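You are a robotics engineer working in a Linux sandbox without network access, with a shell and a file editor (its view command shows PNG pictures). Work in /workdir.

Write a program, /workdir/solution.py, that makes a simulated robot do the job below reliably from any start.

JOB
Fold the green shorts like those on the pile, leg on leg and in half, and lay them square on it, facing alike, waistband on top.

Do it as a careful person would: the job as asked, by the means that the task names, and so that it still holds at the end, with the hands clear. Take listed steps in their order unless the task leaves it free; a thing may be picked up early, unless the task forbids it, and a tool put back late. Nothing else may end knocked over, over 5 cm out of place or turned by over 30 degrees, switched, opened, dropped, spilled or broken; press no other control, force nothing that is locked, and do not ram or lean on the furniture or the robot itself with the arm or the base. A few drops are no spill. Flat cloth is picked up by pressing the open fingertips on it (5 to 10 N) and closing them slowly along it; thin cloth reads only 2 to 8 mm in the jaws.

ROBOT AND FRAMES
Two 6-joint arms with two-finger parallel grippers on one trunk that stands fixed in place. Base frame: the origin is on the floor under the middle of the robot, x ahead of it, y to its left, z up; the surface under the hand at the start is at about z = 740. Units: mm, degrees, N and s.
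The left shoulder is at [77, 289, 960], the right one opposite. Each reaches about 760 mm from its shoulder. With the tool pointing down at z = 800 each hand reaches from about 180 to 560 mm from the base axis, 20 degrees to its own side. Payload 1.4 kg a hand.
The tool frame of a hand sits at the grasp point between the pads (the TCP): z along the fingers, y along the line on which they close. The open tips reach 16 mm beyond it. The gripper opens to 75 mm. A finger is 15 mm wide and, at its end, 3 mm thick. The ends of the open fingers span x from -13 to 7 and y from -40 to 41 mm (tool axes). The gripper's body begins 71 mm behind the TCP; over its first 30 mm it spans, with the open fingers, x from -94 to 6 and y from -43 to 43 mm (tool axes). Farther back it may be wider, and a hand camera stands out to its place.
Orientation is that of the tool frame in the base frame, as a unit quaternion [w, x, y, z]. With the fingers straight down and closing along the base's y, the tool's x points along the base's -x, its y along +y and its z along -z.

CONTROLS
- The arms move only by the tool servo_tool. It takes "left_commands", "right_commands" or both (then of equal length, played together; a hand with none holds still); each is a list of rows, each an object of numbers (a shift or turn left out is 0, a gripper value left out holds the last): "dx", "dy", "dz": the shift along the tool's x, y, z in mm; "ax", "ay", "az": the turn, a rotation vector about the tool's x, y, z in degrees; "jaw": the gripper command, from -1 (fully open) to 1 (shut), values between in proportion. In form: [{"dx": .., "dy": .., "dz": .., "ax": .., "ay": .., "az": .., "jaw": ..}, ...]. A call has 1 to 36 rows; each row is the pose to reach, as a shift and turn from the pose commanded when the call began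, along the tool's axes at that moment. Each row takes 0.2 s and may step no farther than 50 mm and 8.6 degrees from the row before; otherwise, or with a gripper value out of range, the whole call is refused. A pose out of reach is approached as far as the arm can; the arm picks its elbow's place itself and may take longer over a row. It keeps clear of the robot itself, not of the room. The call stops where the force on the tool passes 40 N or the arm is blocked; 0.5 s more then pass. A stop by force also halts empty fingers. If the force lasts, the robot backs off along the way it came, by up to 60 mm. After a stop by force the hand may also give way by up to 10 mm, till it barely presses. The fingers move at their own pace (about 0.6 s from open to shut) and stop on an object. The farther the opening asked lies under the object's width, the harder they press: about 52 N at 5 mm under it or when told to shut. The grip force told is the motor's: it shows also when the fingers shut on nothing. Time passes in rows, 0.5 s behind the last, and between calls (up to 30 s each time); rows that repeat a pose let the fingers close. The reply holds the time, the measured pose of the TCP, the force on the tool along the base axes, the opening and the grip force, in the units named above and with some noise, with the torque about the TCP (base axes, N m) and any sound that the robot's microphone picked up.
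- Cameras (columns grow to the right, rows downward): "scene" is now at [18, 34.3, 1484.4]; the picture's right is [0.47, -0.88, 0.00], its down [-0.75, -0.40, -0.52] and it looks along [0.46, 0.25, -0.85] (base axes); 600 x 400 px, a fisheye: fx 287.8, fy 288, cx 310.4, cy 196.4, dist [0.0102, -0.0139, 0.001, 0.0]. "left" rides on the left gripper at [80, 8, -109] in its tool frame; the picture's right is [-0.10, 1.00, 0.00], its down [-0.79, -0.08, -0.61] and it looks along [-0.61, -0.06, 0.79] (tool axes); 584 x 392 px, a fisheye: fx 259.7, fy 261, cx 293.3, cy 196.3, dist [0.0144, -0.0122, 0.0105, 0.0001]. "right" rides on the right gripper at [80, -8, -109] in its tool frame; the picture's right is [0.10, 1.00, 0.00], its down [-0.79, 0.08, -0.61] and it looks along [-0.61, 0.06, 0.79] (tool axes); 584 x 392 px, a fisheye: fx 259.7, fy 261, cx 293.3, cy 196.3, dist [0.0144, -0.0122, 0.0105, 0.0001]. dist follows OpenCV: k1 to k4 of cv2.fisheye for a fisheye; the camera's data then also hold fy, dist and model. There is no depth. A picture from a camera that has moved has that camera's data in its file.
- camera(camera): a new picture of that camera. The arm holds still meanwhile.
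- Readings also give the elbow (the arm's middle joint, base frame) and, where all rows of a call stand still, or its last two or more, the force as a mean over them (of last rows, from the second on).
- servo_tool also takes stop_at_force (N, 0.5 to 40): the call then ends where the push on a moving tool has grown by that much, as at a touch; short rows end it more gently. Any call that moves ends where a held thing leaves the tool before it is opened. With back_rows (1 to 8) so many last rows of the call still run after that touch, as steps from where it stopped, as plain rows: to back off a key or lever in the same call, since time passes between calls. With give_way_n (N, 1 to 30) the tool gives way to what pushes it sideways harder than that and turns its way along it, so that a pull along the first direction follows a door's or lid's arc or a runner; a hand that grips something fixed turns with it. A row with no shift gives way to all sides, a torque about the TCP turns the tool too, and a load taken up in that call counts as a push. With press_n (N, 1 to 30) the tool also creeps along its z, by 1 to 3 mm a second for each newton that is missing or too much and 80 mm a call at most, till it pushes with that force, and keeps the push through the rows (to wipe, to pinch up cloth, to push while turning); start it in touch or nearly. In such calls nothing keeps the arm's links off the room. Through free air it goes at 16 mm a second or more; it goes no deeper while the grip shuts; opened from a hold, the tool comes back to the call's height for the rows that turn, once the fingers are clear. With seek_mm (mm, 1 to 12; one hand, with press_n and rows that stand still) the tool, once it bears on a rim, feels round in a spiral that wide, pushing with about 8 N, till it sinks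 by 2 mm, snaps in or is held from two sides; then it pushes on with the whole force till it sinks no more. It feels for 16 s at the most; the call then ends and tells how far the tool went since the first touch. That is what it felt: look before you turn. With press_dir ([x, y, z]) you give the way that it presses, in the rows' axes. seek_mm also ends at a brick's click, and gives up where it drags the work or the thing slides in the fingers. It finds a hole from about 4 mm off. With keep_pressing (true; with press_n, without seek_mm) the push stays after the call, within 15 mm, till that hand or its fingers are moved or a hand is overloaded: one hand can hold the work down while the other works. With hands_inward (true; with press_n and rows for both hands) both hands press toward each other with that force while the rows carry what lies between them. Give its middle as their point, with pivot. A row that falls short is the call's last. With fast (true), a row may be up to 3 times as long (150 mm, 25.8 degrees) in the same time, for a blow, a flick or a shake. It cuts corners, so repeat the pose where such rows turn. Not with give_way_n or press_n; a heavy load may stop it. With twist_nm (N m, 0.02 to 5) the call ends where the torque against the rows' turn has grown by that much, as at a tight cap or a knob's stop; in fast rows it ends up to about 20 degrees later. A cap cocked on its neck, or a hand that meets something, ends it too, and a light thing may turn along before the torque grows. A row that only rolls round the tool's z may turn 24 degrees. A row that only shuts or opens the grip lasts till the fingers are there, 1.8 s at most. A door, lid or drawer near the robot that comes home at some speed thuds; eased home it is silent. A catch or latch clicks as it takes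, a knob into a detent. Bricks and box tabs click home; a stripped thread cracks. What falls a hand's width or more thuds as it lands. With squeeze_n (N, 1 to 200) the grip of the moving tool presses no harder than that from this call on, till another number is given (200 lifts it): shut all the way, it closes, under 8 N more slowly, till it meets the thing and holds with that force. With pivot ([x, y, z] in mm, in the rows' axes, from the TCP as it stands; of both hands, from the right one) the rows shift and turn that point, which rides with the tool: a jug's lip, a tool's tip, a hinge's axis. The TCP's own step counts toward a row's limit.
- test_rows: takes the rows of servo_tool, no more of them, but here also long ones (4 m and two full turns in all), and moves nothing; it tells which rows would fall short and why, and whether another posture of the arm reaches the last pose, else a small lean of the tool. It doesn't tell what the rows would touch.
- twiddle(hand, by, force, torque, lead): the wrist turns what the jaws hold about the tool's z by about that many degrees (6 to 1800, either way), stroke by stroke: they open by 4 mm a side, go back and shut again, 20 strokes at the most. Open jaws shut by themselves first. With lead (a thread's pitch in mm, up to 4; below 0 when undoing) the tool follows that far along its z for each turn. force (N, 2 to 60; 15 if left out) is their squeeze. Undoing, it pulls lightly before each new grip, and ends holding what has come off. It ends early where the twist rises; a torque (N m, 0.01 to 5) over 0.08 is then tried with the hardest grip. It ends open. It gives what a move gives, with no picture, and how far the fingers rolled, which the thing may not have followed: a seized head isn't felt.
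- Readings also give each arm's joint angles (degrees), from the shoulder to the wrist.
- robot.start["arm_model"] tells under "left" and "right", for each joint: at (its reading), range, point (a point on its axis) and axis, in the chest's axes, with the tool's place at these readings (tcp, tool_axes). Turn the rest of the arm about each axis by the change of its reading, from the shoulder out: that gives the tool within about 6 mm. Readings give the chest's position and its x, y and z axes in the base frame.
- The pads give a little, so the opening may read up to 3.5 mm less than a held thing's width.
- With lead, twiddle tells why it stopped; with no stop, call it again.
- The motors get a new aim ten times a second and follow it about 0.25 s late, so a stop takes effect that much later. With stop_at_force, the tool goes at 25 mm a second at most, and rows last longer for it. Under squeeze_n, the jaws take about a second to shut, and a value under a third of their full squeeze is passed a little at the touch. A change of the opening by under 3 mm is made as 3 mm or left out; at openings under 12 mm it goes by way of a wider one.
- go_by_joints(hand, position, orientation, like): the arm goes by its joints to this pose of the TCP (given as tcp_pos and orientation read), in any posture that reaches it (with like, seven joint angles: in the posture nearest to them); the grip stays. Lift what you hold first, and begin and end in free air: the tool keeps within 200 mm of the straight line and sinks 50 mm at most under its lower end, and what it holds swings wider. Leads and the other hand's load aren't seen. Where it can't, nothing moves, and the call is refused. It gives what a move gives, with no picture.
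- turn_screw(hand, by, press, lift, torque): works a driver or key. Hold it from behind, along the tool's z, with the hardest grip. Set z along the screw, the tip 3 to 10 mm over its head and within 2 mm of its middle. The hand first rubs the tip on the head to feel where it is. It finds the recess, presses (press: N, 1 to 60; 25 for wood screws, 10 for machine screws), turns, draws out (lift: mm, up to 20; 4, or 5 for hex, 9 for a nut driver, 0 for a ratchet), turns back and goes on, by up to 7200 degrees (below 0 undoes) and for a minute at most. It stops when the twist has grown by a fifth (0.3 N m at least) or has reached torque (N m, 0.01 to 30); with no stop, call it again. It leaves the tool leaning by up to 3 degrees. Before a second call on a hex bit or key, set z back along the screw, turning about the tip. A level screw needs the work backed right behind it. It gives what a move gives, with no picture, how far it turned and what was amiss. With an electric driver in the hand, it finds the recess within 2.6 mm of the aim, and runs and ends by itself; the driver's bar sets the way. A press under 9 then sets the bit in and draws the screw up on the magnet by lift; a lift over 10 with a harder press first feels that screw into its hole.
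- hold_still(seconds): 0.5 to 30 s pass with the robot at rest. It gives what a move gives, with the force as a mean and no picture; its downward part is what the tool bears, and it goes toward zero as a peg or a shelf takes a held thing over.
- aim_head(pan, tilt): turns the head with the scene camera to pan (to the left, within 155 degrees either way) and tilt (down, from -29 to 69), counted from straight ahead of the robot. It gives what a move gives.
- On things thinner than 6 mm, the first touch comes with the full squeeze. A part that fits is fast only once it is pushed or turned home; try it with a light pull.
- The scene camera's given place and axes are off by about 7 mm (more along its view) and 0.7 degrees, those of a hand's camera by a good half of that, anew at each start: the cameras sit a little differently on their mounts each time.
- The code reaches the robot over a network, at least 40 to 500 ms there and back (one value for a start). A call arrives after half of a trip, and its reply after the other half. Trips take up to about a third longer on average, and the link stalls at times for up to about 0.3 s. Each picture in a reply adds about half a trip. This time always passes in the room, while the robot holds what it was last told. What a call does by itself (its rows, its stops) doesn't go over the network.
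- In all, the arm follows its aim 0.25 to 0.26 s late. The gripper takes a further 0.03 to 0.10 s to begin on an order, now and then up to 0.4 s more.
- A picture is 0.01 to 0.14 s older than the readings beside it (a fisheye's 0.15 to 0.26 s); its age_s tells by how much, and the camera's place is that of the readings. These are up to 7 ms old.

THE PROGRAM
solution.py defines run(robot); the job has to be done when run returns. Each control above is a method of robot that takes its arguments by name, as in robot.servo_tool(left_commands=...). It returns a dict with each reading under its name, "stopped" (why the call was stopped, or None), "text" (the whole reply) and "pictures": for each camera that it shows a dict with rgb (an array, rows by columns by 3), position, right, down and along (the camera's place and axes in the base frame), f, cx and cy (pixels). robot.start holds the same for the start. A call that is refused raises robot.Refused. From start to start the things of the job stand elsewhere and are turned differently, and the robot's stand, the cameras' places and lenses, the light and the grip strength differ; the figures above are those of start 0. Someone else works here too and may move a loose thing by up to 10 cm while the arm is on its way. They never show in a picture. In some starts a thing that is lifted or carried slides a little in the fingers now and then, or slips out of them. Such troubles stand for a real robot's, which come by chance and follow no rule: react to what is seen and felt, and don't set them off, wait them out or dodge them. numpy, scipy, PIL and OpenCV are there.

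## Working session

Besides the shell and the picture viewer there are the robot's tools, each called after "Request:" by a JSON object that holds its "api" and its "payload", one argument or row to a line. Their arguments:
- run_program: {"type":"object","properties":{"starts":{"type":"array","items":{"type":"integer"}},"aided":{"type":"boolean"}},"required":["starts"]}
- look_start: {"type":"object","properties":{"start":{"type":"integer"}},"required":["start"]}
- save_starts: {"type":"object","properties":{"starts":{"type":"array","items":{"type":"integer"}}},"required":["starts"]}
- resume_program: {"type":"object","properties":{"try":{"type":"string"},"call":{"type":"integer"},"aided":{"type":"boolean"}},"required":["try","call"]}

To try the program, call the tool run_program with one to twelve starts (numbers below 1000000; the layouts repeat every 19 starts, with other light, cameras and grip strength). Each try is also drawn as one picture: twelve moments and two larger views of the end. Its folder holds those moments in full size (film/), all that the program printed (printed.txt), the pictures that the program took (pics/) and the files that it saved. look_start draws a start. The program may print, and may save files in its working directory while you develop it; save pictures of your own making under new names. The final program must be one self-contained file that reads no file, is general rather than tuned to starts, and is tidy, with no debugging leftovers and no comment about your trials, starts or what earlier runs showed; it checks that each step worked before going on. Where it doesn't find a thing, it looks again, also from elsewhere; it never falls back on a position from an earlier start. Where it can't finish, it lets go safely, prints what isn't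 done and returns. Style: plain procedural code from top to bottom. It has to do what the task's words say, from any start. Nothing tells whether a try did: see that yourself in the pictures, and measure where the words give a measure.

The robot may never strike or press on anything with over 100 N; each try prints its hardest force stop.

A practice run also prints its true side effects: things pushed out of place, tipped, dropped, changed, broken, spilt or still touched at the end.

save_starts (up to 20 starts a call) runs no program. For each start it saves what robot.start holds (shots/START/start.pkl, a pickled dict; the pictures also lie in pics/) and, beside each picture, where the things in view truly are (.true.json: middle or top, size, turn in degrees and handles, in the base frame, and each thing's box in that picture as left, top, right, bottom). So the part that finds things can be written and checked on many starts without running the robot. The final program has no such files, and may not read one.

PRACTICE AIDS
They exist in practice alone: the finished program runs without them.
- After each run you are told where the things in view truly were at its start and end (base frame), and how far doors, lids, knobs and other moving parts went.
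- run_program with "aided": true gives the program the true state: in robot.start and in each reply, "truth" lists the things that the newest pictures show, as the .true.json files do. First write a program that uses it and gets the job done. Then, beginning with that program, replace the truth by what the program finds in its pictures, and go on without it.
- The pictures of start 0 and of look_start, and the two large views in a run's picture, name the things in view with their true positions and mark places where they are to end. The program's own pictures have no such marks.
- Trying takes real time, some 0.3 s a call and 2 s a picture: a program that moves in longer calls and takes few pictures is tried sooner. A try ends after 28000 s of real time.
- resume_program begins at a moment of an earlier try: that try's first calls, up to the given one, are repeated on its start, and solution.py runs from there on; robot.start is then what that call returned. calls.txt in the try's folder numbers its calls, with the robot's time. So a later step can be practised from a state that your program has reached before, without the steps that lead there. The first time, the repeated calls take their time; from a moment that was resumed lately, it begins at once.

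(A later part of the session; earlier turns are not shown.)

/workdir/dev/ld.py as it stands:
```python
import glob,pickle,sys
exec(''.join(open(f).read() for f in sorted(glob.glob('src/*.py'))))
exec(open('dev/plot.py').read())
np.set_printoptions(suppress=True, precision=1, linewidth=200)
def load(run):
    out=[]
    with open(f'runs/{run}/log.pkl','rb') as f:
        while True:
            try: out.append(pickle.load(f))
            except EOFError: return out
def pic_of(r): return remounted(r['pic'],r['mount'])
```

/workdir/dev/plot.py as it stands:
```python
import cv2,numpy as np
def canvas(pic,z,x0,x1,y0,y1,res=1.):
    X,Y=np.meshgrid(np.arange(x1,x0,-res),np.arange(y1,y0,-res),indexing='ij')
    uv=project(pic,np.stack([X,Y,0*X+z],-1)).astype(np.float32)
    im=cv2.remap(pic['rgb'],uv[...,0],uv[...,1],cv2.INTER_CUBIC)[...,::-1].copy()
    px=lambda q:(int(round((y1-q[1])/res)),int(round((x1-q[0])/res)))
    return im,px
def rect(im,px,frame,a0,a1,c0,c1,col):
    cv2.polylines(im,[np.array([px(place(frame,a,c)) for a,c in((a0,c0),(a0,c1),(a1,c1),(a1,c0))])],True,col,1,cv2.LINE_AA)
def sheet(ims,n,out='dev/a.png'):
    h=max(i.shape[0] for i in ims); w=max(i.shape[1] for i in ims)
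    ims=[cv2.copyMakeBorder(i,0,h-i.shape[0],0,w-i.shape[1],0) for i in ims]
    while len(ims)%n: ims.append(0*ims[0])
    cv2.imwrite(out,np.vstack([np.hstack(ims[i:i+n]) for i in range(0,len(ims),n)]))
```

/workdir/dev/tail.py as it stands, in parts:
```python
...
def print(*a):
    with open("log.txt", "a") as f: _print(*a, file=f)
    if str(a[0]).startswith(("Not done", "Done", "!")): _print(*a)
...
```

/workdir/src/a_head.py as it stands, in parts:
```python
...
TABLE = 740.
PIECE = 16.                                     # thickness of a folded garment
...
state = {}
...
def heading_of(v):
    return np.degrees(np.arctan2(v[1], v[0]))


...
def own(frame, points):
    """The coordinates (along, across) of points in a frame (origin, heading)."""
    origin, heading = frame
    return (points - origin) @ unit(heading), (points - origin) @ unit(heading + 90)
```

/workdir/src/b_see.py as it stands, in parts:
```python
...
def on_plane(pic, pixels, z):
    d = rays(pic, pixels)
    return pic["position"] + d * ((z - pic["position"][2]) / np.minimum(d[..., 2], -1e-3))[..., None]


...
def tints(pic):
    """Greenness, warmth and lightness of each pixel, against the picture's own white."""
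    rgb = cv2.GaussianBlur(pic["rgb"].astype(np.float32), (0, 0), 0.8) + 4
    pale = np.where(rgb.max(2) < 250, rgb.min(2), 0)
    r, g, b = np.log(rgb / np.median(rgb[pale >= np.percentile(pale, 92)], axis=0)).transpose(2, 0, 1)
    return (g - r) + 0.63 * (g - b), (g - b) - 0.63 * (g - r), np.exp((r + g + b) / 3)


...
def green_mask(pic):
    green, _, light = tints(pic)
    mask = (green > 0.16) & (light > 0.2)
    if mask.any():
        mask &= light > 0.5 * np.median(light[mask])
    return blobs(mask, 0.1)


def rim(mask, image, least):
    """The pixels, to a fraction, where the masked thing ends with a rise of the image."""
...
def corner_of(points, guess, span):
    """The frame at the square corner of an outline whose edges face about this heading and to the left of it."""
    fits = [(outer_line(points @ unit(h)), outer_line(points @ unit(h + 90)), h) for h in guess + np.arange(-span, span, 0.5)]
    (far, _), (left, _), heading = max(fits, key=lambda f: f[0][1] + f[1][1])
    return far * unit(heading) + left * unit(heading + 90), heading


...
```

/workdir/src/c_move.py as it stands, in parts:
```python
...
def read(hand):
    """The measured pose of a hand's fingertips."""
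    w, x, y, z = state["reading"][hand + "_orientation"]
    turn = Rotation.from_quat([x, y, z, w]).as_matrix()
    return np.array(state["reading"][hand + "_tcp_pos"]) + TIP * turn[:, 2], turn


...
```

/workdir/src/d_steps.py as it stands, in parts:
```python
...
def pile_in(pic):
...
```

View /workdir/dev/a.png

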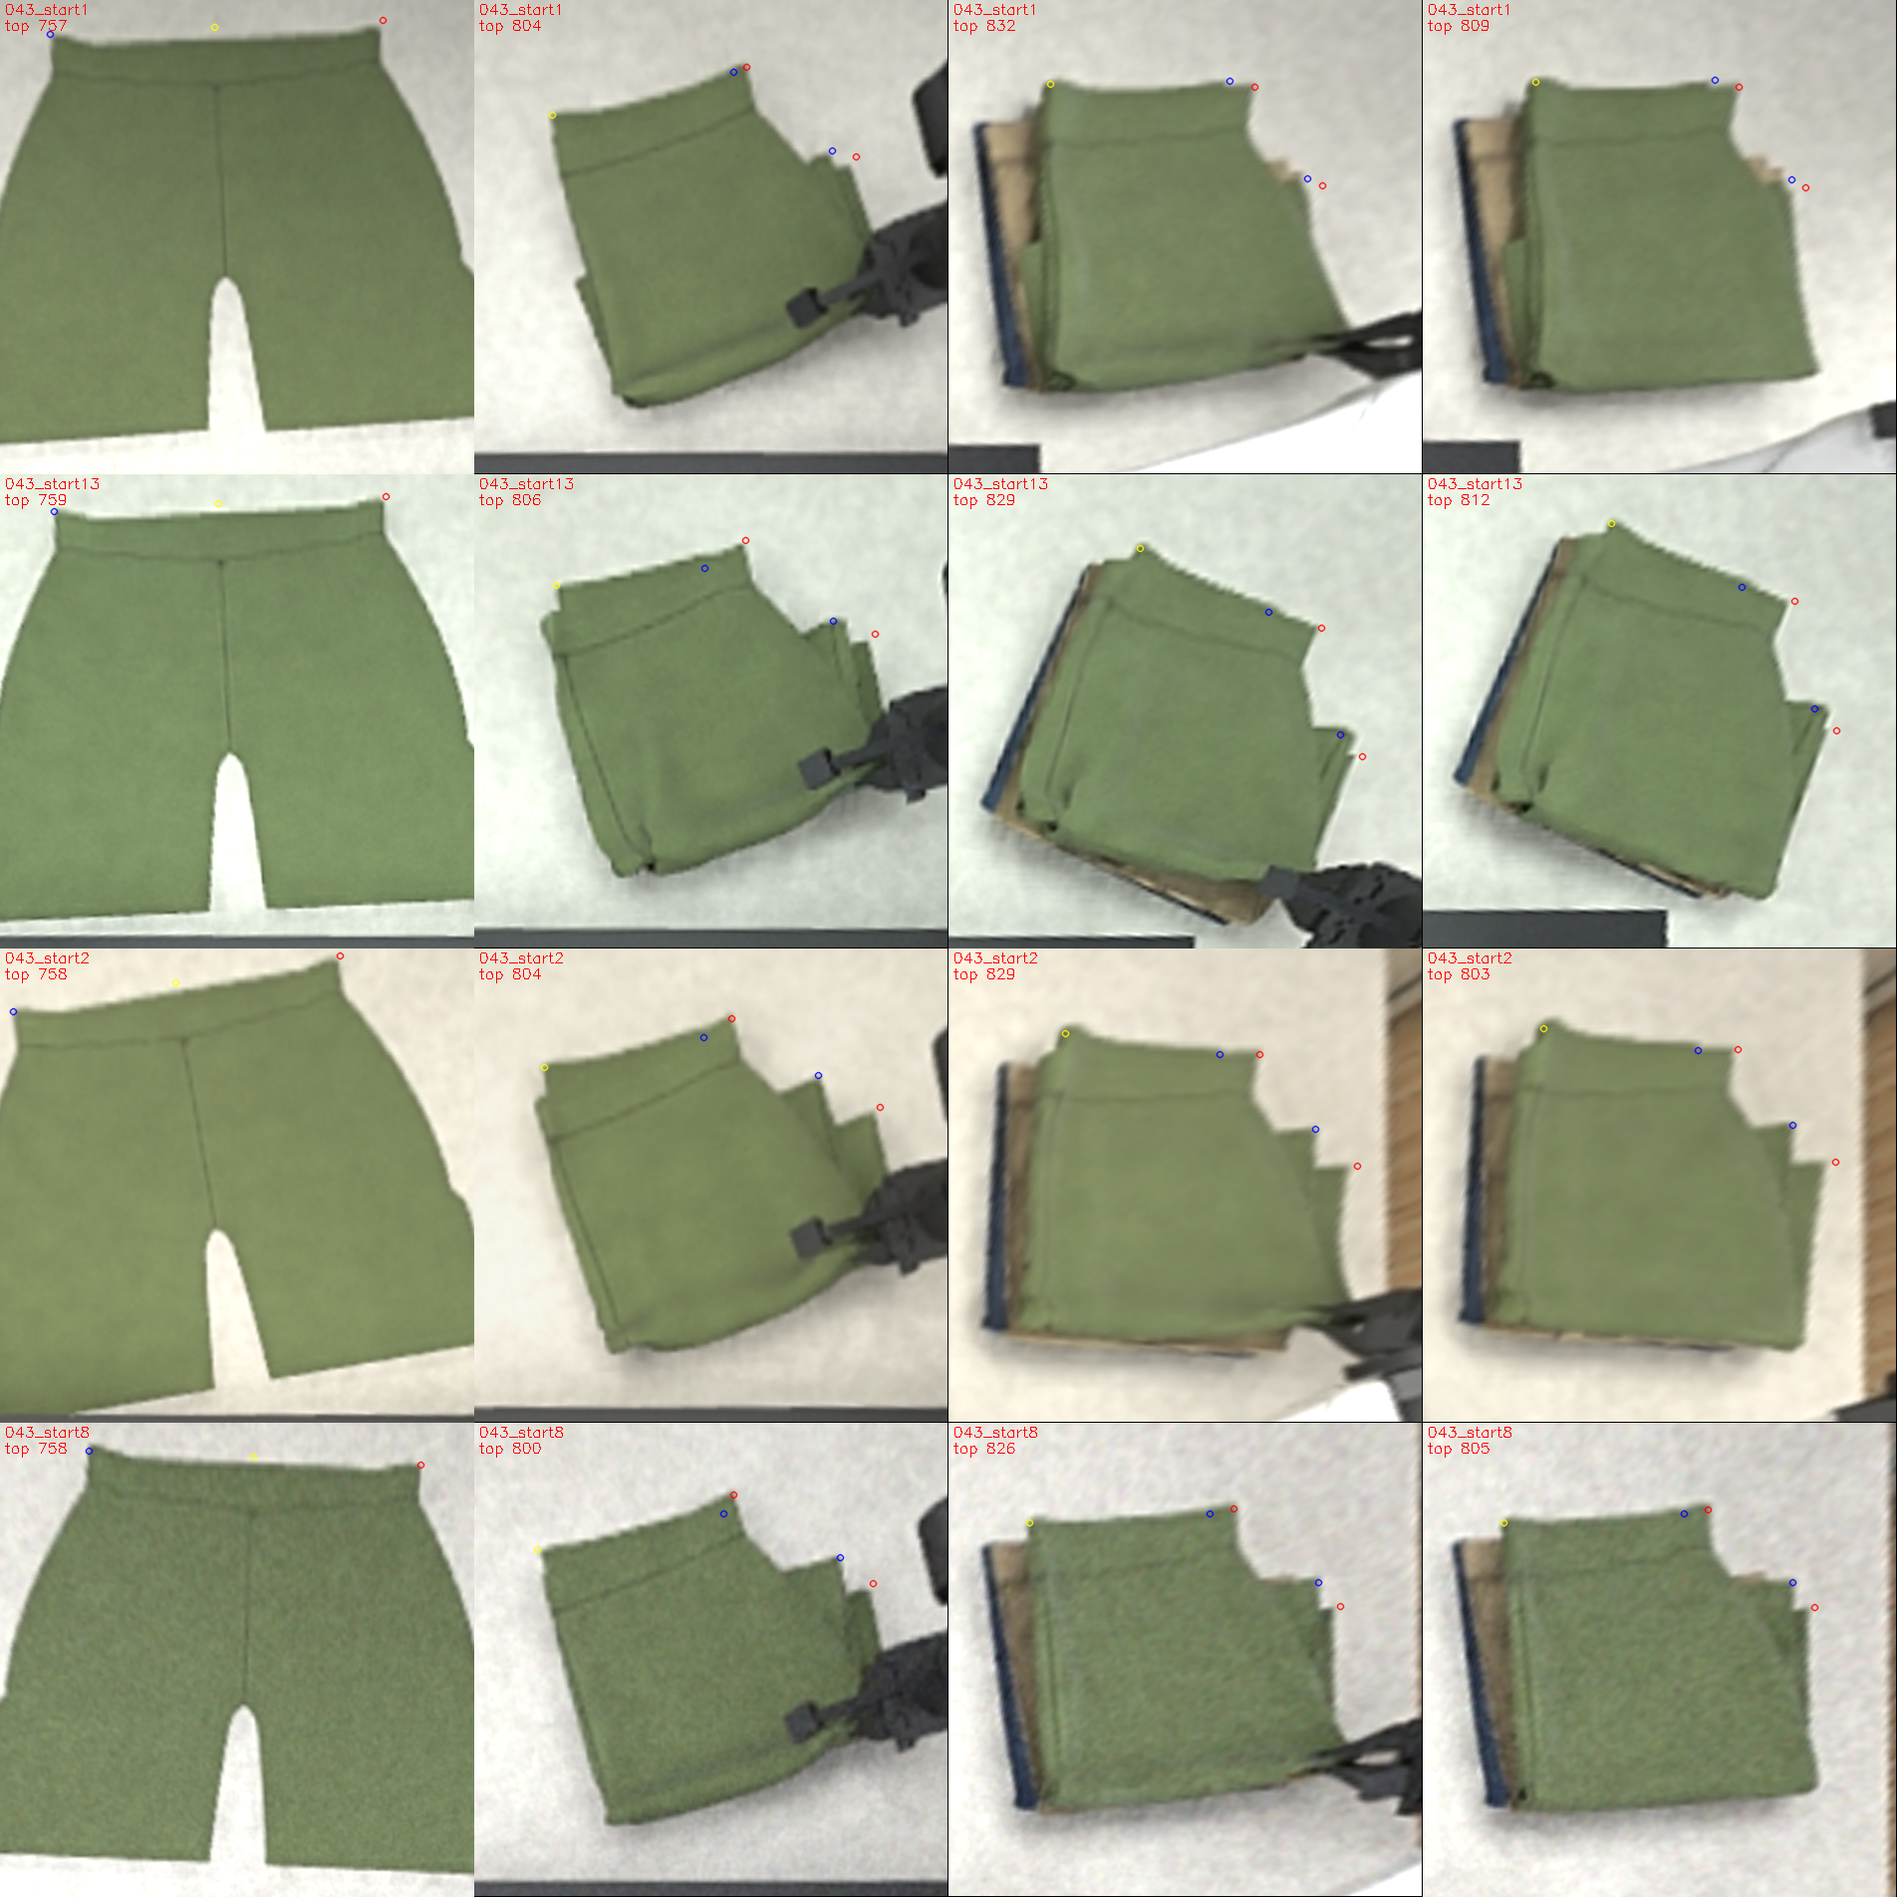

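```bash
cd /workdir && cat > dev/tf.py <<'E'
exec(open('dev/ld.py').read())
import re
for d in sorted(glob.glob(f'runs/{sys.argv[1]}*')):
    L=[r for r in load(d[5:]) if r['cam']=='scene' and r['stage']=='lay_on_pile']
    txt=open(d+'/log.txt').read()
    ms=re.findall(r'bundle_in \[\[\[([-\d.]+), ([-\d.]+), [-\d.]+\], ([-\d.]+)\], ([-\d.]+)',txt)
    print(d, re.findall(r'pile_in.*',txt)[0])
    prev=None
    for r,m in zip(L,ms):
        state['reading']=r['reading']; tip,R=read('right'); m=list(map(float,m))
        t=[t for t in r['truth'] if 'neck' in t][0]
        P=np.array([t['neck'],t['own_corners'][2],t['own_corners'][3],t['centre']],float)[:,:2]; P0=P-P.mean(0)
        if prev is None: ref=P0; h0=m[2]
        h=h0+np.degrees(np.arctan2((ref[:,0]*P0[:,1]-ref[:,1]*P0[:,0]).sum(),(ref*P0).sum()))
        c=np.array(t['centre'],float)
        s=f"tip {tip.round()} meas h {m[2]:5.1f} true h {h:5.1f} len {m[3]:.0f} centre in grip frame {np.array(own((tip,h),c)).round()} corner {np.array(own((tip,h),np.array([m[0],m[1],0]))).round()}"
        if prev is not None:
            dv=(tip-prev[0])[:2]; ds=np.linalg.norm(dv); hm=(h+prev[1])/2; rel=(heading_of(dv)-hm+180)%360-180
            dc=(c-prev[2]); relc=(heading_of(dc)-hm+180)%360-180
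            s+=f" | ds {ds:4.0f} rel {rel:5.0f} dh {h-prev[1]:5.1f} D(215) {rel-np.degrees(np.arcsin(np.clip(215*np.radians(h-prev[1])/ds,-1,1))):5.0f} relc {relc:.0f}"
        print(s); prev=tip,h,c
E
python3 dev/tf.py 043
```

```text
runs/043_start1 pile_in {'frame': [[385.2, -611.6, 0.0], 8.5], 'length': 269.7, 'width': 298.6}
tip [ 321. -155.  774.] meas h  13.5 true h  13.5 len 289 centre in grip frame [ 80. 110.] corner [-42. 237.]
tip [ 460. -293.  832.] meas h  51.9 true h  52.1 len 288 centre in grip frame [ 71. 102.] corner [-52. 228.] | ds  196 rel   -77 dh  38.6 D(215)  -125 relc -104
tip [ 530. -418.  833.] meas h  54.5 true h  55.0 len 288 centre in grip frame [ 72. 104.] corner [-50. 232.] | ds  143 rel  -114 dh   3.0 D(215)  -119 relc -117
tip [ 499. -502.  817.] meas h  41.2 true h  41.4 len 289 centre in grip frame [ 83. 113.] corner [-39. 242.] | ds   89 rel  -159 dh -13.6 D(215)  -123 relc -138
tip [ 438. -575.  833.] meas h  22.7 true h  21.1 len 282 centre in grip frame [ 81. 119.] corner [-45. 244.] | ds   95 rel  -161 dh -20.3 D(215)  -108 relc -133
tip [ 382. -608.  834.] meas h   9.4 true h   6.9 len 272 centre in grip frame [ 81. 123.] corner [-47. 251.] | ds   65 rel  -164 dh -14.2 D(215)  -109 relc -133
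tip [ 349. -625.  832.] meas h   3.3 true h   1.7 len 270 centre in grip frame [ 82. 124.] corner [-47. 255.] | ds   37 rel  -156 dh  -5.3 D(215)  -124 relc -135
tip [ 328. -657.  829.] meas h   2.7 true h   1.5 len 267 centre in grip frame [ 84. 125.] corner [-45. 259.] | ds   38 rel  -125 dh  -0.2 D(215)  -125 relc -123
tip [ 309. -690.  808.] meas h  14.0 true h   0.7 len 234 centre in grip frame [ 88. 132.] corner [-35. 259.] | ds   38 rel  -122 dh  -0.8 D(215)  -117 relc -119
tip [ 271. -697.  810.] meas h   2.5 true h  -6.6 len 281 centre in grip frame [ 89. 133.] corner [-48. 255.] | ds   39 rel  -167 dh  -7.4 D(215)  -122 relc -136
tip [ 264. -739.  810.] meas h   1.3 true h  -0.5 len 289 centre in grip frame [ 91. 131.] corner [-37. 263.] | ds   42 rel   -95 dh   6.2 D(215)  -128 relc -115
runs/043_start13 pile_in {'frame': [[367.1, -488.5, 0.0], -22.5], 'length': 270.7, 'width': 303.7}
tip [ 321. -162.  771.] meas h  13.0 true h  13.0 len 284 centre in grip frame [ 84. 116.] corner [-34. 256.]
tip [ 522. -304.  833.] meas h  68.2 true h  68.0 len 291 centre in grip frame [65. 95.] corner [-59. 229.] | ds  246 rel   -76 dh  55.0 D(215)  -133 relc -106
tip [ 612. -386.  830.] meas h  61.5 true h  61.1 len 295 centre in grip frame [68. 99.] corner [-60. 235.] | ds  121 rel  -107 dh  -6.9 D(215)   -95 relc -100
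tip [ 574. -485.  827.] meas h  31.0 true h  31.7 len 280 centre in grip frame [ 76. 107.] corner [-39. 248.] | ds  106 rel  -157 dh -29.4 D(215)   -67 relc -119
tip [ 486. -509.  826.] meas h   6.1 true h   4.5 len 278 centre in grip frame [ 80. 111.] corner [-40. 246.] | ds   91 rel   177 dh -27.2 D(215)   267 relc -141
tip [ 422. -499.  836.] meas h -11.8 true h -14.7 len 274 centre in grip frame [ 79. 113.] corner [-46. 244.] | ds   65 rel   177 dh -19.2 D(215)   267 relc -144
tip [ 358. -474.  836.] meas h -24.3 true h -32.8 len 268 centre in grip frame [ 81. 115.] corner [-58. 233.] | ds   69 rel  -177 dh -18.1 D(215)   -97 relc -140
tip [ 321. -451.  834.] meas h -31.9 true h -41.0 len 265 centre in grip frame [ 82. 117.] corner [-57. 229.] | ds   43 rel  -175 dh  -8.2 D(215)  -130 relc -151
tip [ 279. -453.  821.] meas h -35.5 true h -40.2 len 263 centre in grip frame [ 88. 120.] corner [-50. 241.] | ds   42 rel  -137 dh   0.8 D(215)  -141 relc -138
tip [ 264. -494.  812.] meas h -29.1 true h -31.0 len 253 centre in grip frame [ 90. 124.] corner [-34. 259.] | ds   44 rel   -75 dh   9.2 D(215)  -126 relc -104
tip [ 246. -521.  806.] meas h -25.1 true h -26.7 len 277 centre in grip frame [ 92. 125.] corner [-36. 262.] | ds   33 rel   -95 dh   4.4 D(215)  -126 relc -112
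tip [ 222. -543.  798.] meas h -23.2 true h -24.5 len 289 centre in grip frame [ 95. 125.] corner [-37. 272.] | ds   32 rel  -113 dh   2.1 D(215)  -127 relc -119
tip [ 217. -549.  797.] meas h -24.1 true h -23.5 len 287 centre in grip frame [ 95. 124.] corner [-29. 249.] | ds    7 rel  -102 dh   1.0 D(215)  -132 relc -116
runs/043_start2 pile_in {'frame': [[409.6, -649.2, 0.0], -2.0], 'length': 270.2, 'width': 300.8}
tip [ 322. -162.  772.] meas h  17.0 true h  17.0 len 292 centre in grip frame [ 94. 108.] corner [-32. 243.]
tip [ 507. -305.  833.] meas h  65.6 true h  65.9 len 295 centre in grip frame [80. 95.] corner [-48. 228.] | ds  234 rel   -79 dh  48.9 D(215)  -131 relc -107
tip [ 597. -426.  822.] meas h  64.3 true h  65.2 len 295 centre in grip frame [ 91. 100.] corner [-36. 237.] | ds  151 rel  -119 dh  -0.7 D(215)  -118 relc -116
tip [ 564. -543.  828.] meas h  41.8 true h  42.5 len 292 centre in grip frame [ 93. 105.] corner [-33. 242.] | ds  121 rel  -160 dh -22.7 D(215)  -115 relc -134
tip [ 497. -611.  840.] meas h  21.0 true h  20.4 len 283 centre in grip frame [ 93. 113.] corner [-30. 245.] | ds   95 rel  -165 dh -22.2 D(215)  -105 relc -134
tip [ 435. -626.  828.] meas h   7.6 true h   5.5 len 280 centre in grip frame [100. 118.] corner [-28. 249.] | ds   64 rel   180 dh -14.8 D(215)   240 relc -144
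tip [ 376. -648.  832.] meas h  -3.1 true h  -5.4 len 268 centre in grip frame [ 97. 124.] corner [-33. 258.] | ds   62 rel  -159 dh -10.9 D(215)  -118 relc -137
tip [ 351. -673.  837.] meas h  -2.6 true h  -5.1 len 260 centre in grip frame [ 99. 123.] corner [-29. 258.] | ds   35 rel  -130 dh   0.3 D(215)  -131 relc -129
tip [ 326. -691.  817.] meas h  -4.0 true h  -6.4 len 255 centre in grip frame [106. 131.] corner [-23. 266.] | ds   31 rel  -139 dh  -1.3 D(215)  -130 relc -133
tip [ 302. -725.  810.] meas h  -4.1 true h  -5.3 len 269 centre in grip frame [109. 132.] corner [-18. 269.] | ds   41 rel  -120 dh   1.2 D(215)  -126 relc -122
tip [ 275. -762.  801.] meas h  -4.2 true h  -3.7 len 287 centre in grip frame [113. 132.] corner [-14. 250.] | ds   46 rel  -121 dh   1.5 D(215)  -128 relc -123
runs/043_start8 pile_in {'frame': [[450.8, -526.8, 0.0], 9.5], 'length': 271.9, 'width': 302.6}
tip [ 322. -149.  774.] meas h  15.0 true h  15.0 len 277 centre in grip frame [ 86. 104.] corner [-29. 236.]
tip [ 471. -270.  830.] meas h  59.1 true h  58.6 len 278 centre in grip frame [ 75. 101.] corner [-44. 230.] | ds  191 rel   -76 dh  43.6 D(215)  -135 relc -107
tip [ 578. -325.  827.] meas h  76.0 true h  76.2 len 284 centre in grip frame [ 81. 100.] corner [-43. 230.] | ds  121 rel   -95 dh  17.6 D(215)  -128 relc -110
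tip [ 597. -427.  838.] meas h  59.1 true h  59.0 len 277 centre in grip frame [ 86. 107.] corner [-32. 236.] | ds  103 rel  -147 dh -17.2 D(215)  -108 relc -124
tip [ 536. -493.  834.] meas h  35.7 true h  34.0 len 273 centre in grip frame [ 90. 114.] corner [-29. 239.] | ds   90 rel  -179 dh -25.0 D(215)   -89 relc -140
tip [ 473. -518.  827.] meas h  20.7 true h  17.3 len 268 centre in grip frame [ 98. 111.] corner [-25. 233.] | ds   68 rel   176 dh -16.8 D(215)   243 relc -136
tip [ 391. -528.  830.] meas h   0.2 true h  -2.2 len 257 centre in grip frame [ 94. 123.] corner [-32. 251.] | ds   82 rel   179 dh -19.5 D(215)   242 relc -157
tip [ 384. -556.  828.] meas h   4.4 true h   3.0 len 256 centre in grip frame [ 96. 122.] corner [-29. 255.] | ds   29 rel  -104 dh   5.2 D(215)  -146 relc -128
tip [ 390. -584.  818.] meas h  10.3 true h   8.7 len 250 centre in grip frame [101. 125.] corner [-20. 259.] | ds   28 rel   -84 dh   5.7 D(215)  -133 relc -107
tip [ 366. -617.  809.] meas h   9.0 true h   7.8 len 240 centre in grip frame [105. 128.] corner [ 10. 259.] | ds   41 rel  -134 dh  -0.9 D(215)  -129 relc -128
tip [ 328. -620.  805.] meas h   5.5 true h   0.1 len 272 centre in grip frame [108. 131.] corner [-17. 258.] | ds   38 rel   180 dh  -7.7 D(215)   230 relc -147
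tip [ 320. -651.  804.] meas h   5.9 true h   4.2 len 276 centre in grip frame [110. 129.] corner [-12. 247.] | ds   32 rel  -107 dh   4.1 D(215)  -135 relc -125
```

```bash
cd /workdir && cat > dev/t.py <<'E'
exec(open('dev/ld.py').read())
def draped_outline(pic, pile):
    pixels = rim(green_mask(pic), -tints(pic)[0], 0.2)
    points = on_plane(pic, pixels, TABLE + 10)
    for z in np.arange(TABLE + 10, TABLE + 11 + 2 * PIECE, 2):
        higher = on_plane(pic, pixels, z)
        along, across = own(pile["frame"], higher)
        beside = np.hypot((abs(along) - pile["length"] / 2).clip(0), (abs(across) - pile["width"] / 2).clip(0))
        borne = z <= TABLE + 10 + 2 * PIECE * (1 - beside / 60)
        points[borne] = higher[borne]
    return points
ims=[]
for d in sorted(glob.glob('runs/043*')):
    A=[r for r in load(d[5:]) if r['cam']=='scene']
    L=[r for r in A if r['stage']=='lay_on_pile']
    pile=pile_in(pic_of(A[A.index(L[0])-1]))
    h=18; print(d,pile['frame'][1])
    for i,r in enumerate(L):
        state['reading']=r['reading']; tip,R=read('right')
        pic=pic_of(r); P=draped_outline(pic,pile)
        t=[t for t in r['truth'] if 'neck' in t][0]
        Q=np.array([t['neck'],t['own_corners'][2],t['own_corners'][3],t['centre']],float)[:,:2]; P0=Q-Q.mean(0)
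        if i==0: ref=P0; h0=None
        dh=np.degrees(np.arctan2((ref[:,0]*P0[:,1]-ref[:,1]*P0[:,0]).sum(),(ref*P0).sum()))
        fr=corner_of(P,(h0 or 15)+dh,25); h=fr[1]
        if h0 is None: h0=h
        al,ac=own(fr,P)
        print(f"  h {h:5.1f} true {h0+dh:5.1f} neck {np.array(own(fr,np.array(t['neck'],float))).round()} centre {np.array(own(fr,np.array(t['centre'],float))).round()} tip {np.array(own(fr,tip)).round()} z {tip[2]:.0f} near {np.percentile(al[(ac>-130)&(al<-150)],20):.0f} right {ac.min():.0f}")
        if i in (len(L)-7,len(L)-5,len(L)-3,len(L)-1):
            c=(P.min(0)+P.max(0))/2; im,px=canvas(pic,782,c[0]-225,c[0]+225,c[1]-225,c[1]+225,450/475)
            for q in P: cv2.circle(im,px(q),1,(0,0,255),-1)
            rect(im,px,fr,0,-280,0,-300,(255,0,0)); ims.append(im)
sheet(ims,4)
E
python3 dev/t.py
```

```text
runs/043_start1 8.5
  h  13.5 true  13.5 neck [ 5. -4.] centre [-163. -125.] tip [-244. -235.] z 774 near -284 right -275
  h  52.1 true  52.1 neck [ 1. -3.] centre [-163. -123.] tip [-234. -225.] z 832 near -282 right -315
  h  55.0 true  55.0 neck [ 0. -6.] centre [-163. -125.] tip [-235. -228.] z 833 near -283 right -333
  h  41.4 true  41.4 neck [ 2. -7.] centre [-164. -126.] tip [-247. -239.] z 817 near -283 right -322
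  h  22.6 true  21.1 neck [ 6. -9.] centre [-158. -125.] tip [-242. -242.] z 833 near -278 right -299
  h   8.9 true   6.9 neck [ 9. -8.] centre [-153. -124.] tip [-238. -244.] z 834 near -272 right -297
  h   3.2 true   1.7 neck [ 9. -7.] centre [-152. -123.] tip [-238. -245.] z 832 near -272 right -296
  h   4.0 true   1.5 neck [13. -8.] centre [-154. -122.] tip [-243. -243.] z 829 near -275 right -298
  h   3.2 true   0.7 neck [ 27. -14.] centre [-140. -126.] tip [-234. -254.] z 808 near -264 right -288
  h  -3.6 true  -6.6 neck [ 11. -19.] centre [-162. -129.] tip [-258. -257.] z 810 near -284 right -286
  h   0.0 true  -0.5 neck [  5. -15.] centre [-162. -132.] tip [-254. -262.] z 810 near -285 right -293
  h  -0.9 true  -0.9 neck [  4. -13.] centre [-162. -132.] tip [-424. -121.] z 997 near -285 right -295
runs/043_start13 -22.5
  h  13.0 true  13.0 neck [  3. -21.] centre [-163. -139.] tip [-247. -254.] z 771 near -284 right -298
  h  68.5 true  68.0 neck [ -2. -20.] centre [-166. -134.] tip [-231. -228.] z 833 near -285 right -353
  h  61.1 true  61.1 neck [ -3. -20.] centre [-165. -136.] tip [-233. -235.] z 830 near -283 right -379
  h  31.7 true  31.7 neck [  1. -23.] centre [-161. -139.] tip [-237. -246.] z 827 near -279 right -366
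  h   5.5 true   4.5 neck [  6. -24.] centre [-157. -137.] tip [-239. -247.] z 826 near -278 right -340
  h -12.2 true -14.7 neck [ 10. -25.] centre [-153. -135.] tip [-237. -244.] z 836 near -276 right -285
  h -32.8 true -32.8 neck [  8. -22.] centre [-148. -139.] tip [-229. -254.] z 836 near -276 right -291
  h -36.0 true -41.0 neck [ 19. -28.] centre [-147. -130.] tip [-239. -239.] z 834 near -268 right -285
  h -36.2 true -40.2 neck [ 17. -26.] centre [-148. -130.] tip [-244. -244.] z 821 near -271 right -289
  h -28.5 true -31.0 neck [ 25. -25.] centre [-138. -135.] tip [-233. -256.] z 812 near -259 right -292
  h -25.2 true -26.7 neck [  4. -23.] centre [-161. -137.] tip [-256. -259.] z 806 near -282 right -294
  h -24.0 true -24.5 neck [ -1. -24.] centre [-163. -139.] tip [-259. -264.] z 798 near -287 right -295
  h -24.0 true -23.5 neck [ -2. -25.] centre [-163. -143.] tip [-257. -267.] z 797 near -286 right -299
  h -22.8 true -22.8 neck [  1. -23.] centre [-162. -140.] tip [-355. -346.] z 999 near -285 right -299
runs/043_start2 -2.0
  h  16.5 true  16.5 neck [  5. -19.] centre [-161. -132.] tip [-255. -242.] z 772 near -286 right -307
  h  64.9 true  65.4 neck [  0. -19.] centre [-162. -131.] tip [-241. -228.] z 833 near -288 right -357
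  h  64.2 true  64.7 neck [  1. -19.] centre [-163. -133.] tip [-252. -235.] z 822 near -288 right -368
  h  41.5 true  42.0 neck [  1. -21.] centre [-162. -134.] tip [-253. -240.] z 828 near -288 right -379
  h  21.4 true  19.9 neck [  7. -25.] centre [-157. -133.] tip [-252. -244.] z 840 near -278 right -373
  h   7.5 true   5.0 neck [ 10. -25.] centre [-154. -131.] tip [-259. -245.] z 828 near -278 right -330
  h  -2.9 true  -5.9 neck [ 18. -25.] centre [-145. -130.] tip [-248. -250.] z 832 near -268 right -319
  h  -2.6 true  -5.6 neck [ 15. -22.] centre [-147. -128.] tip [-251. -247.] z 837 near -268 right -328
  h  -3.9 true  -6.9 neck [ 21. -20.] centre [-142. -127.] tip [-253. -253.] z 817 near -264 right -309
  h  -3.3 true  -5.8 neck [ 17. -23.] centre [-149. -131.] tip [-262. -259.] z 810 near -271 right -312
  h  -4.2 true  -4.2 neck [  2. -24.] centre [-159. -135.] tip [-271. -269.] z 801 near -283 right -322
  h  -4.9 true  -4.4 neck [  2. -24.] centre [-158. -136.] tip [-461. -116.] z 997 near -283 right -301
runs/043_start8 9.5
  h  15.0 true  15.0 neck [ 2. -2.] centre [-158. -130.] tip [-244. -234.] z 774 near -272 right -296
  h  59.1 true  58.6 neck [ 1. -3.] centre [-157. -128.] tip [-233. -229.] z 830 near -273 right -319
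  h  76.2 true  76.2 neck [ 0. -2.] centre [-157. -128.] tip [-238. -228.] z 827 near -277 right -344
  h  59.0 true  59.0 neck [ 0. -3.] centre [-156. -128.] tip [-243. -235.] z 838 near -270 right -356
  h  34.5 true  34.0 neck [ 2. -2.] centre [-154. -128.] tip [-245. -241.] z 834 near -270 right -320
  h  20.3 true  17.3 neck [ 9. -6.] centre [-150. -124.] tip [-254. -230.] z 827 near -266 right -297
  h  -0.2 true  -2.2 neck [11. -6.] centre [-145. -126.] tip [-243. -245.] z 830 near -260 right -285
  h   4.5 true   3.0 neck [13. -3.] centre [-142. -125.] tip [-242. -244.] z 828 near -259 right -291
  h  10.2 true   8.7 neck [18. -2.] centre [-136. -124.] tip [-240. -247.] z 818 near -254 right -289
  h   8.8 true   7.8 neck [ 8. -3.] centre [-151. -126.] tip [-258. -252.] z 809 near -268 right -286
  h  -0.4 true   0.1 neck [-1. -4.] centre [-156. -129.] tip [-263. -261.] z 805 near -275 right -287
  h   3.7 true   4.2 neck [ 3. -5.] centre [-153. -130.] tip [-261. -260.] z 804 near -270 right -285
  h   3.3 true   4.3 neck [ 2. -2.] centre [-153. -129.] tip [-480. -186.] z 998 near -272 right -292
```

View /workdir/dev/a.png

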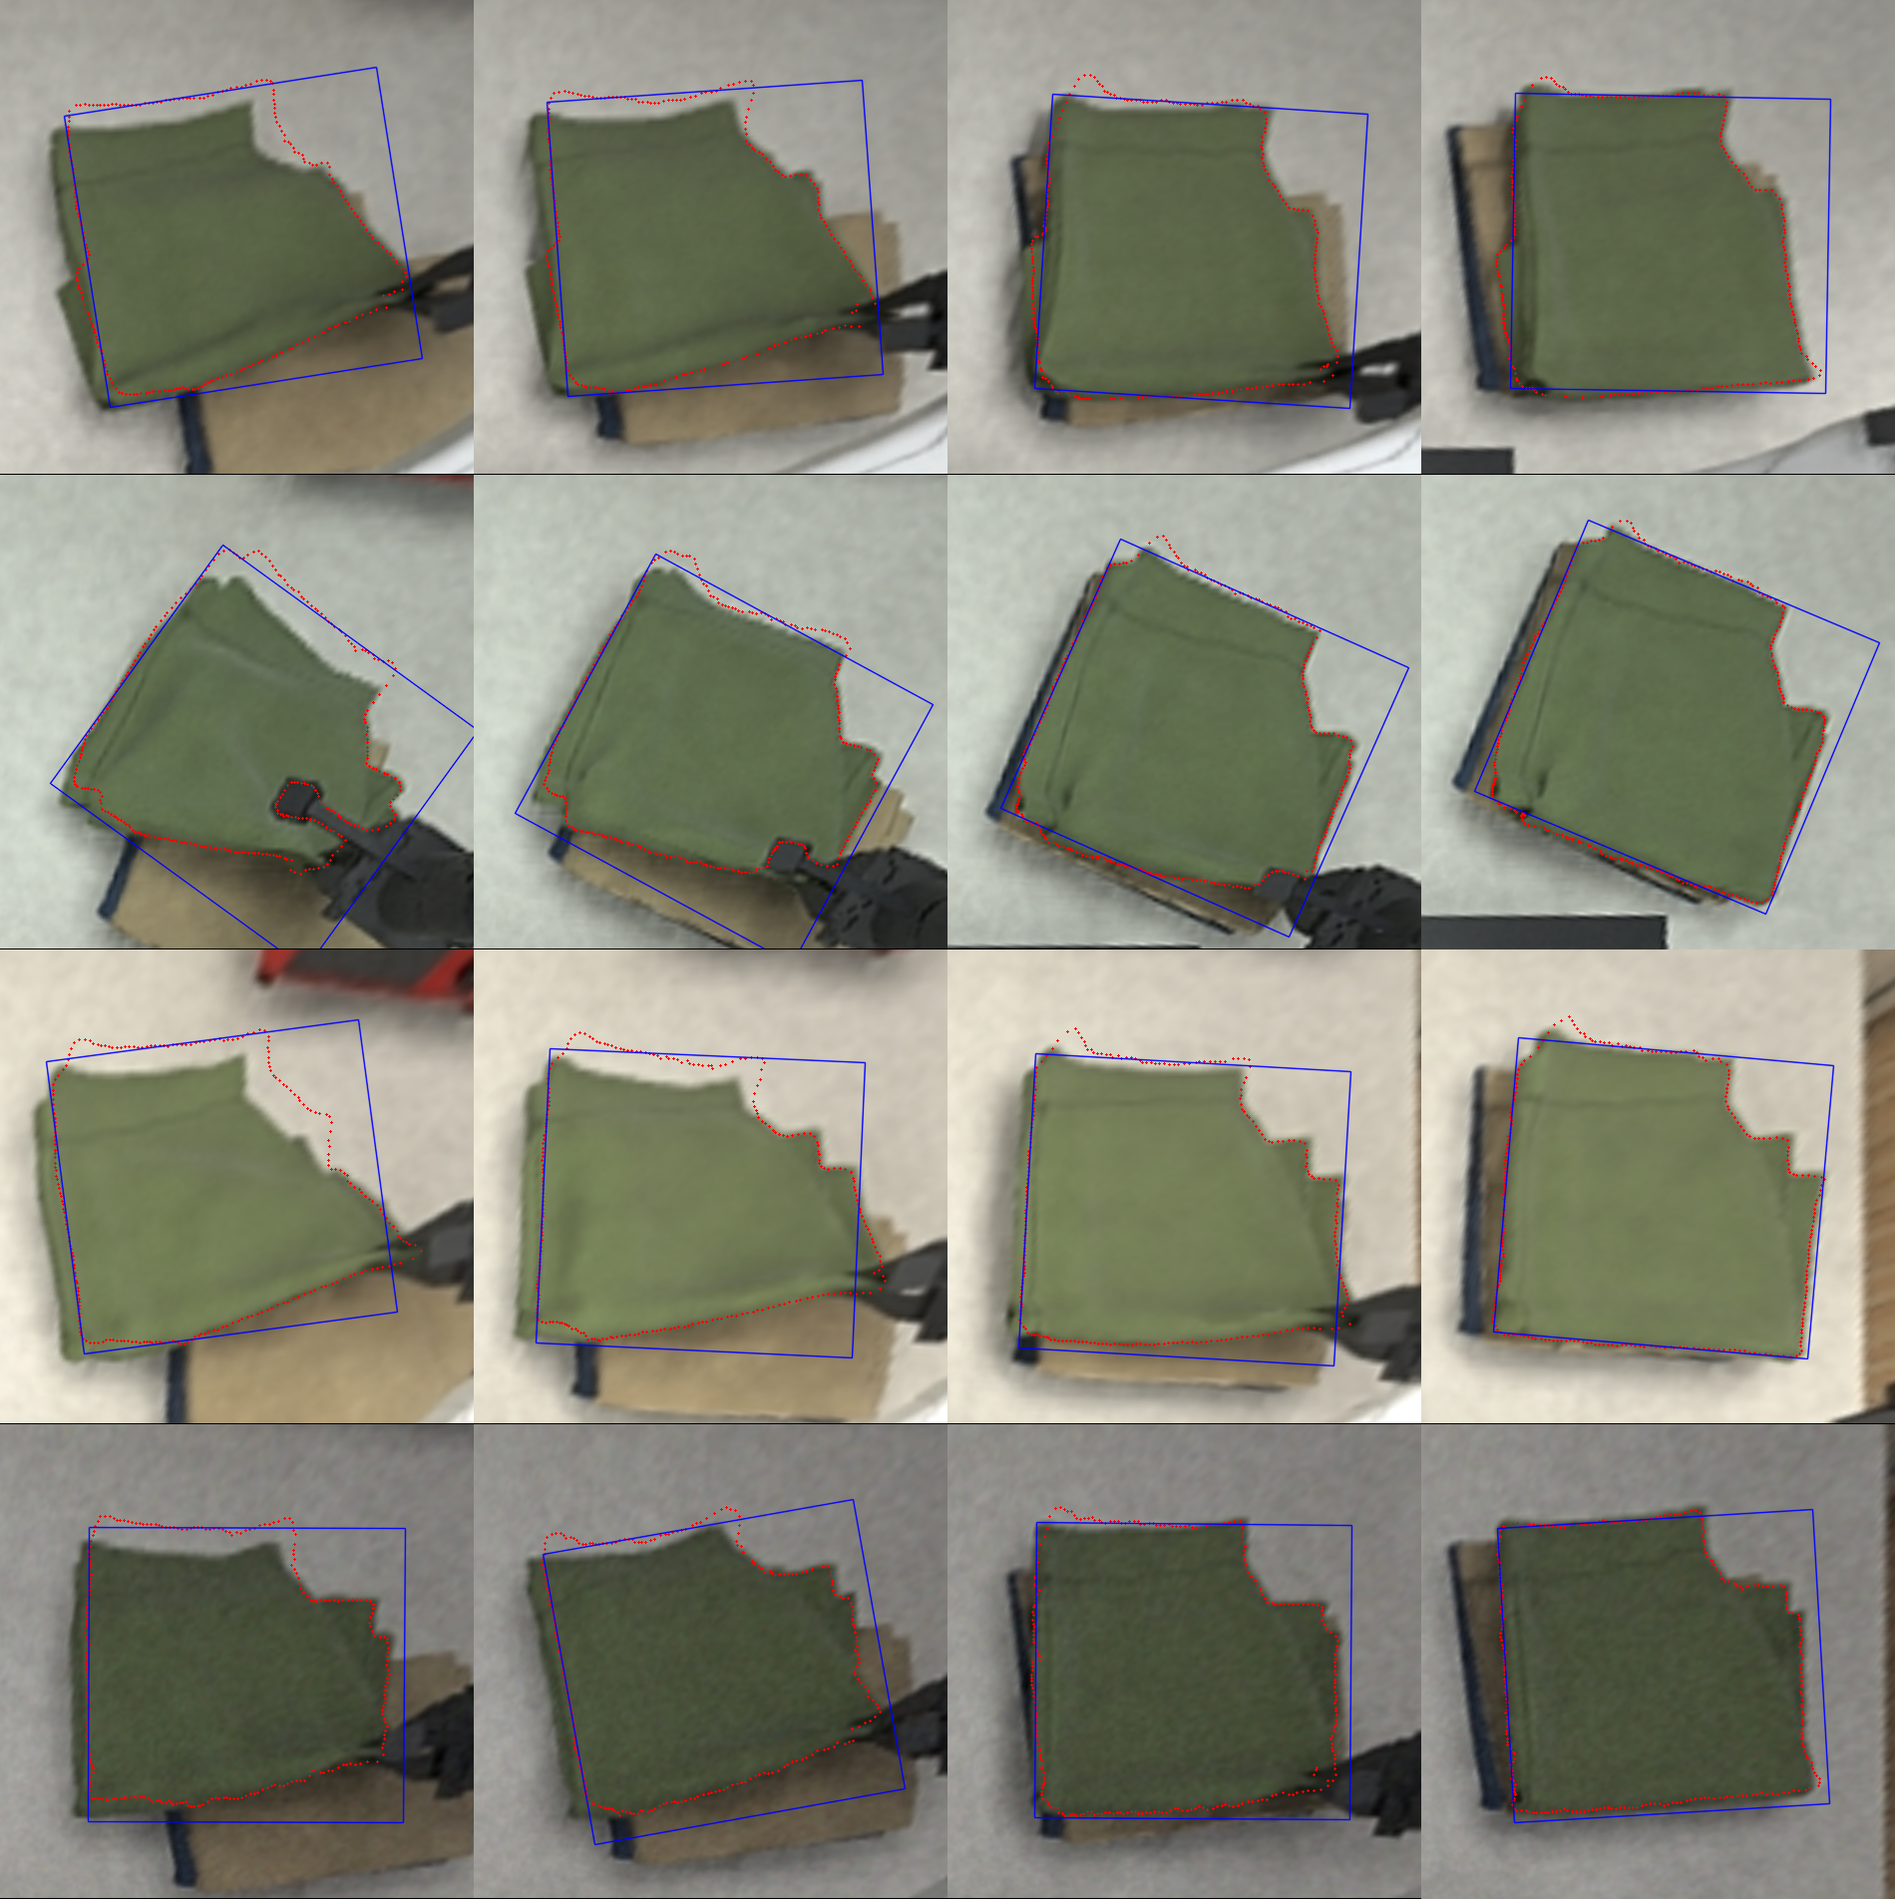

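```bash
cd /workdir && cat > dev/t2.py <<'E'
exec(open('dev/ld.py').read())
ims=[]
for d in sorted(glob.glob('runs/043*')):
    A=[r for r in load(d[5:]) if r['cam']=='scene']
    r=A[0]; r=dict(r,mount=A[1]['mount']); T={t['name']:t for t in r['truth']}
    b=T['folded beige shorts']; print(b); fr=(np.array(b['centre'],float),b['yaw']+90); c=fr[0]
    im,px=canvas(pic_of(r),770,c[0]-220,c[0]+220,c[1]-220,c[1]+220,440/950)
    im=np.clip(im*(225/np.percentile(im,90)),0,255).astype(np.uint8)
    rect(im,px,fr,-139,139,-158.5,158.5,(255,0,255)); ims.append(im)
sheet(ims,2)
E
python3 dev/t2.py
```

```text
{'name': 'folded beige shorts', 'centre': [385.0, -619.0, 764.0], 'size': [317.0, 278.0, 16.0], 'yaw': -82.0, 'tilt': 0, 'foot_top_z': [756.0, 772.0]}
{'name': 'folded beige shorts', 'centre': [364.0, -491.0, 764.0], 'size': [317.0, 278.0, 16.0], 'yaw': -112.0, 'tilt': 0, 'foot_top_z': [756.0, 772.0]}
{'name': 'folded beige shorts', 'centre': [407.0, -653.0, 764.0], 'size': [317.0, 278.0, 16.0], 'yaw': -92.0, 'tilt': 0, 'foot_top_z': [756.0, 772.0]}
{'name': 'folded beige shorts', 'centre': [448.0, -529.0, 764.0], 'size': [317.0, 278.0, 16.0], 'yaw': -81.0, 'tilt': 0, 'foot_top_z': [756.0, 772.0]}
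```

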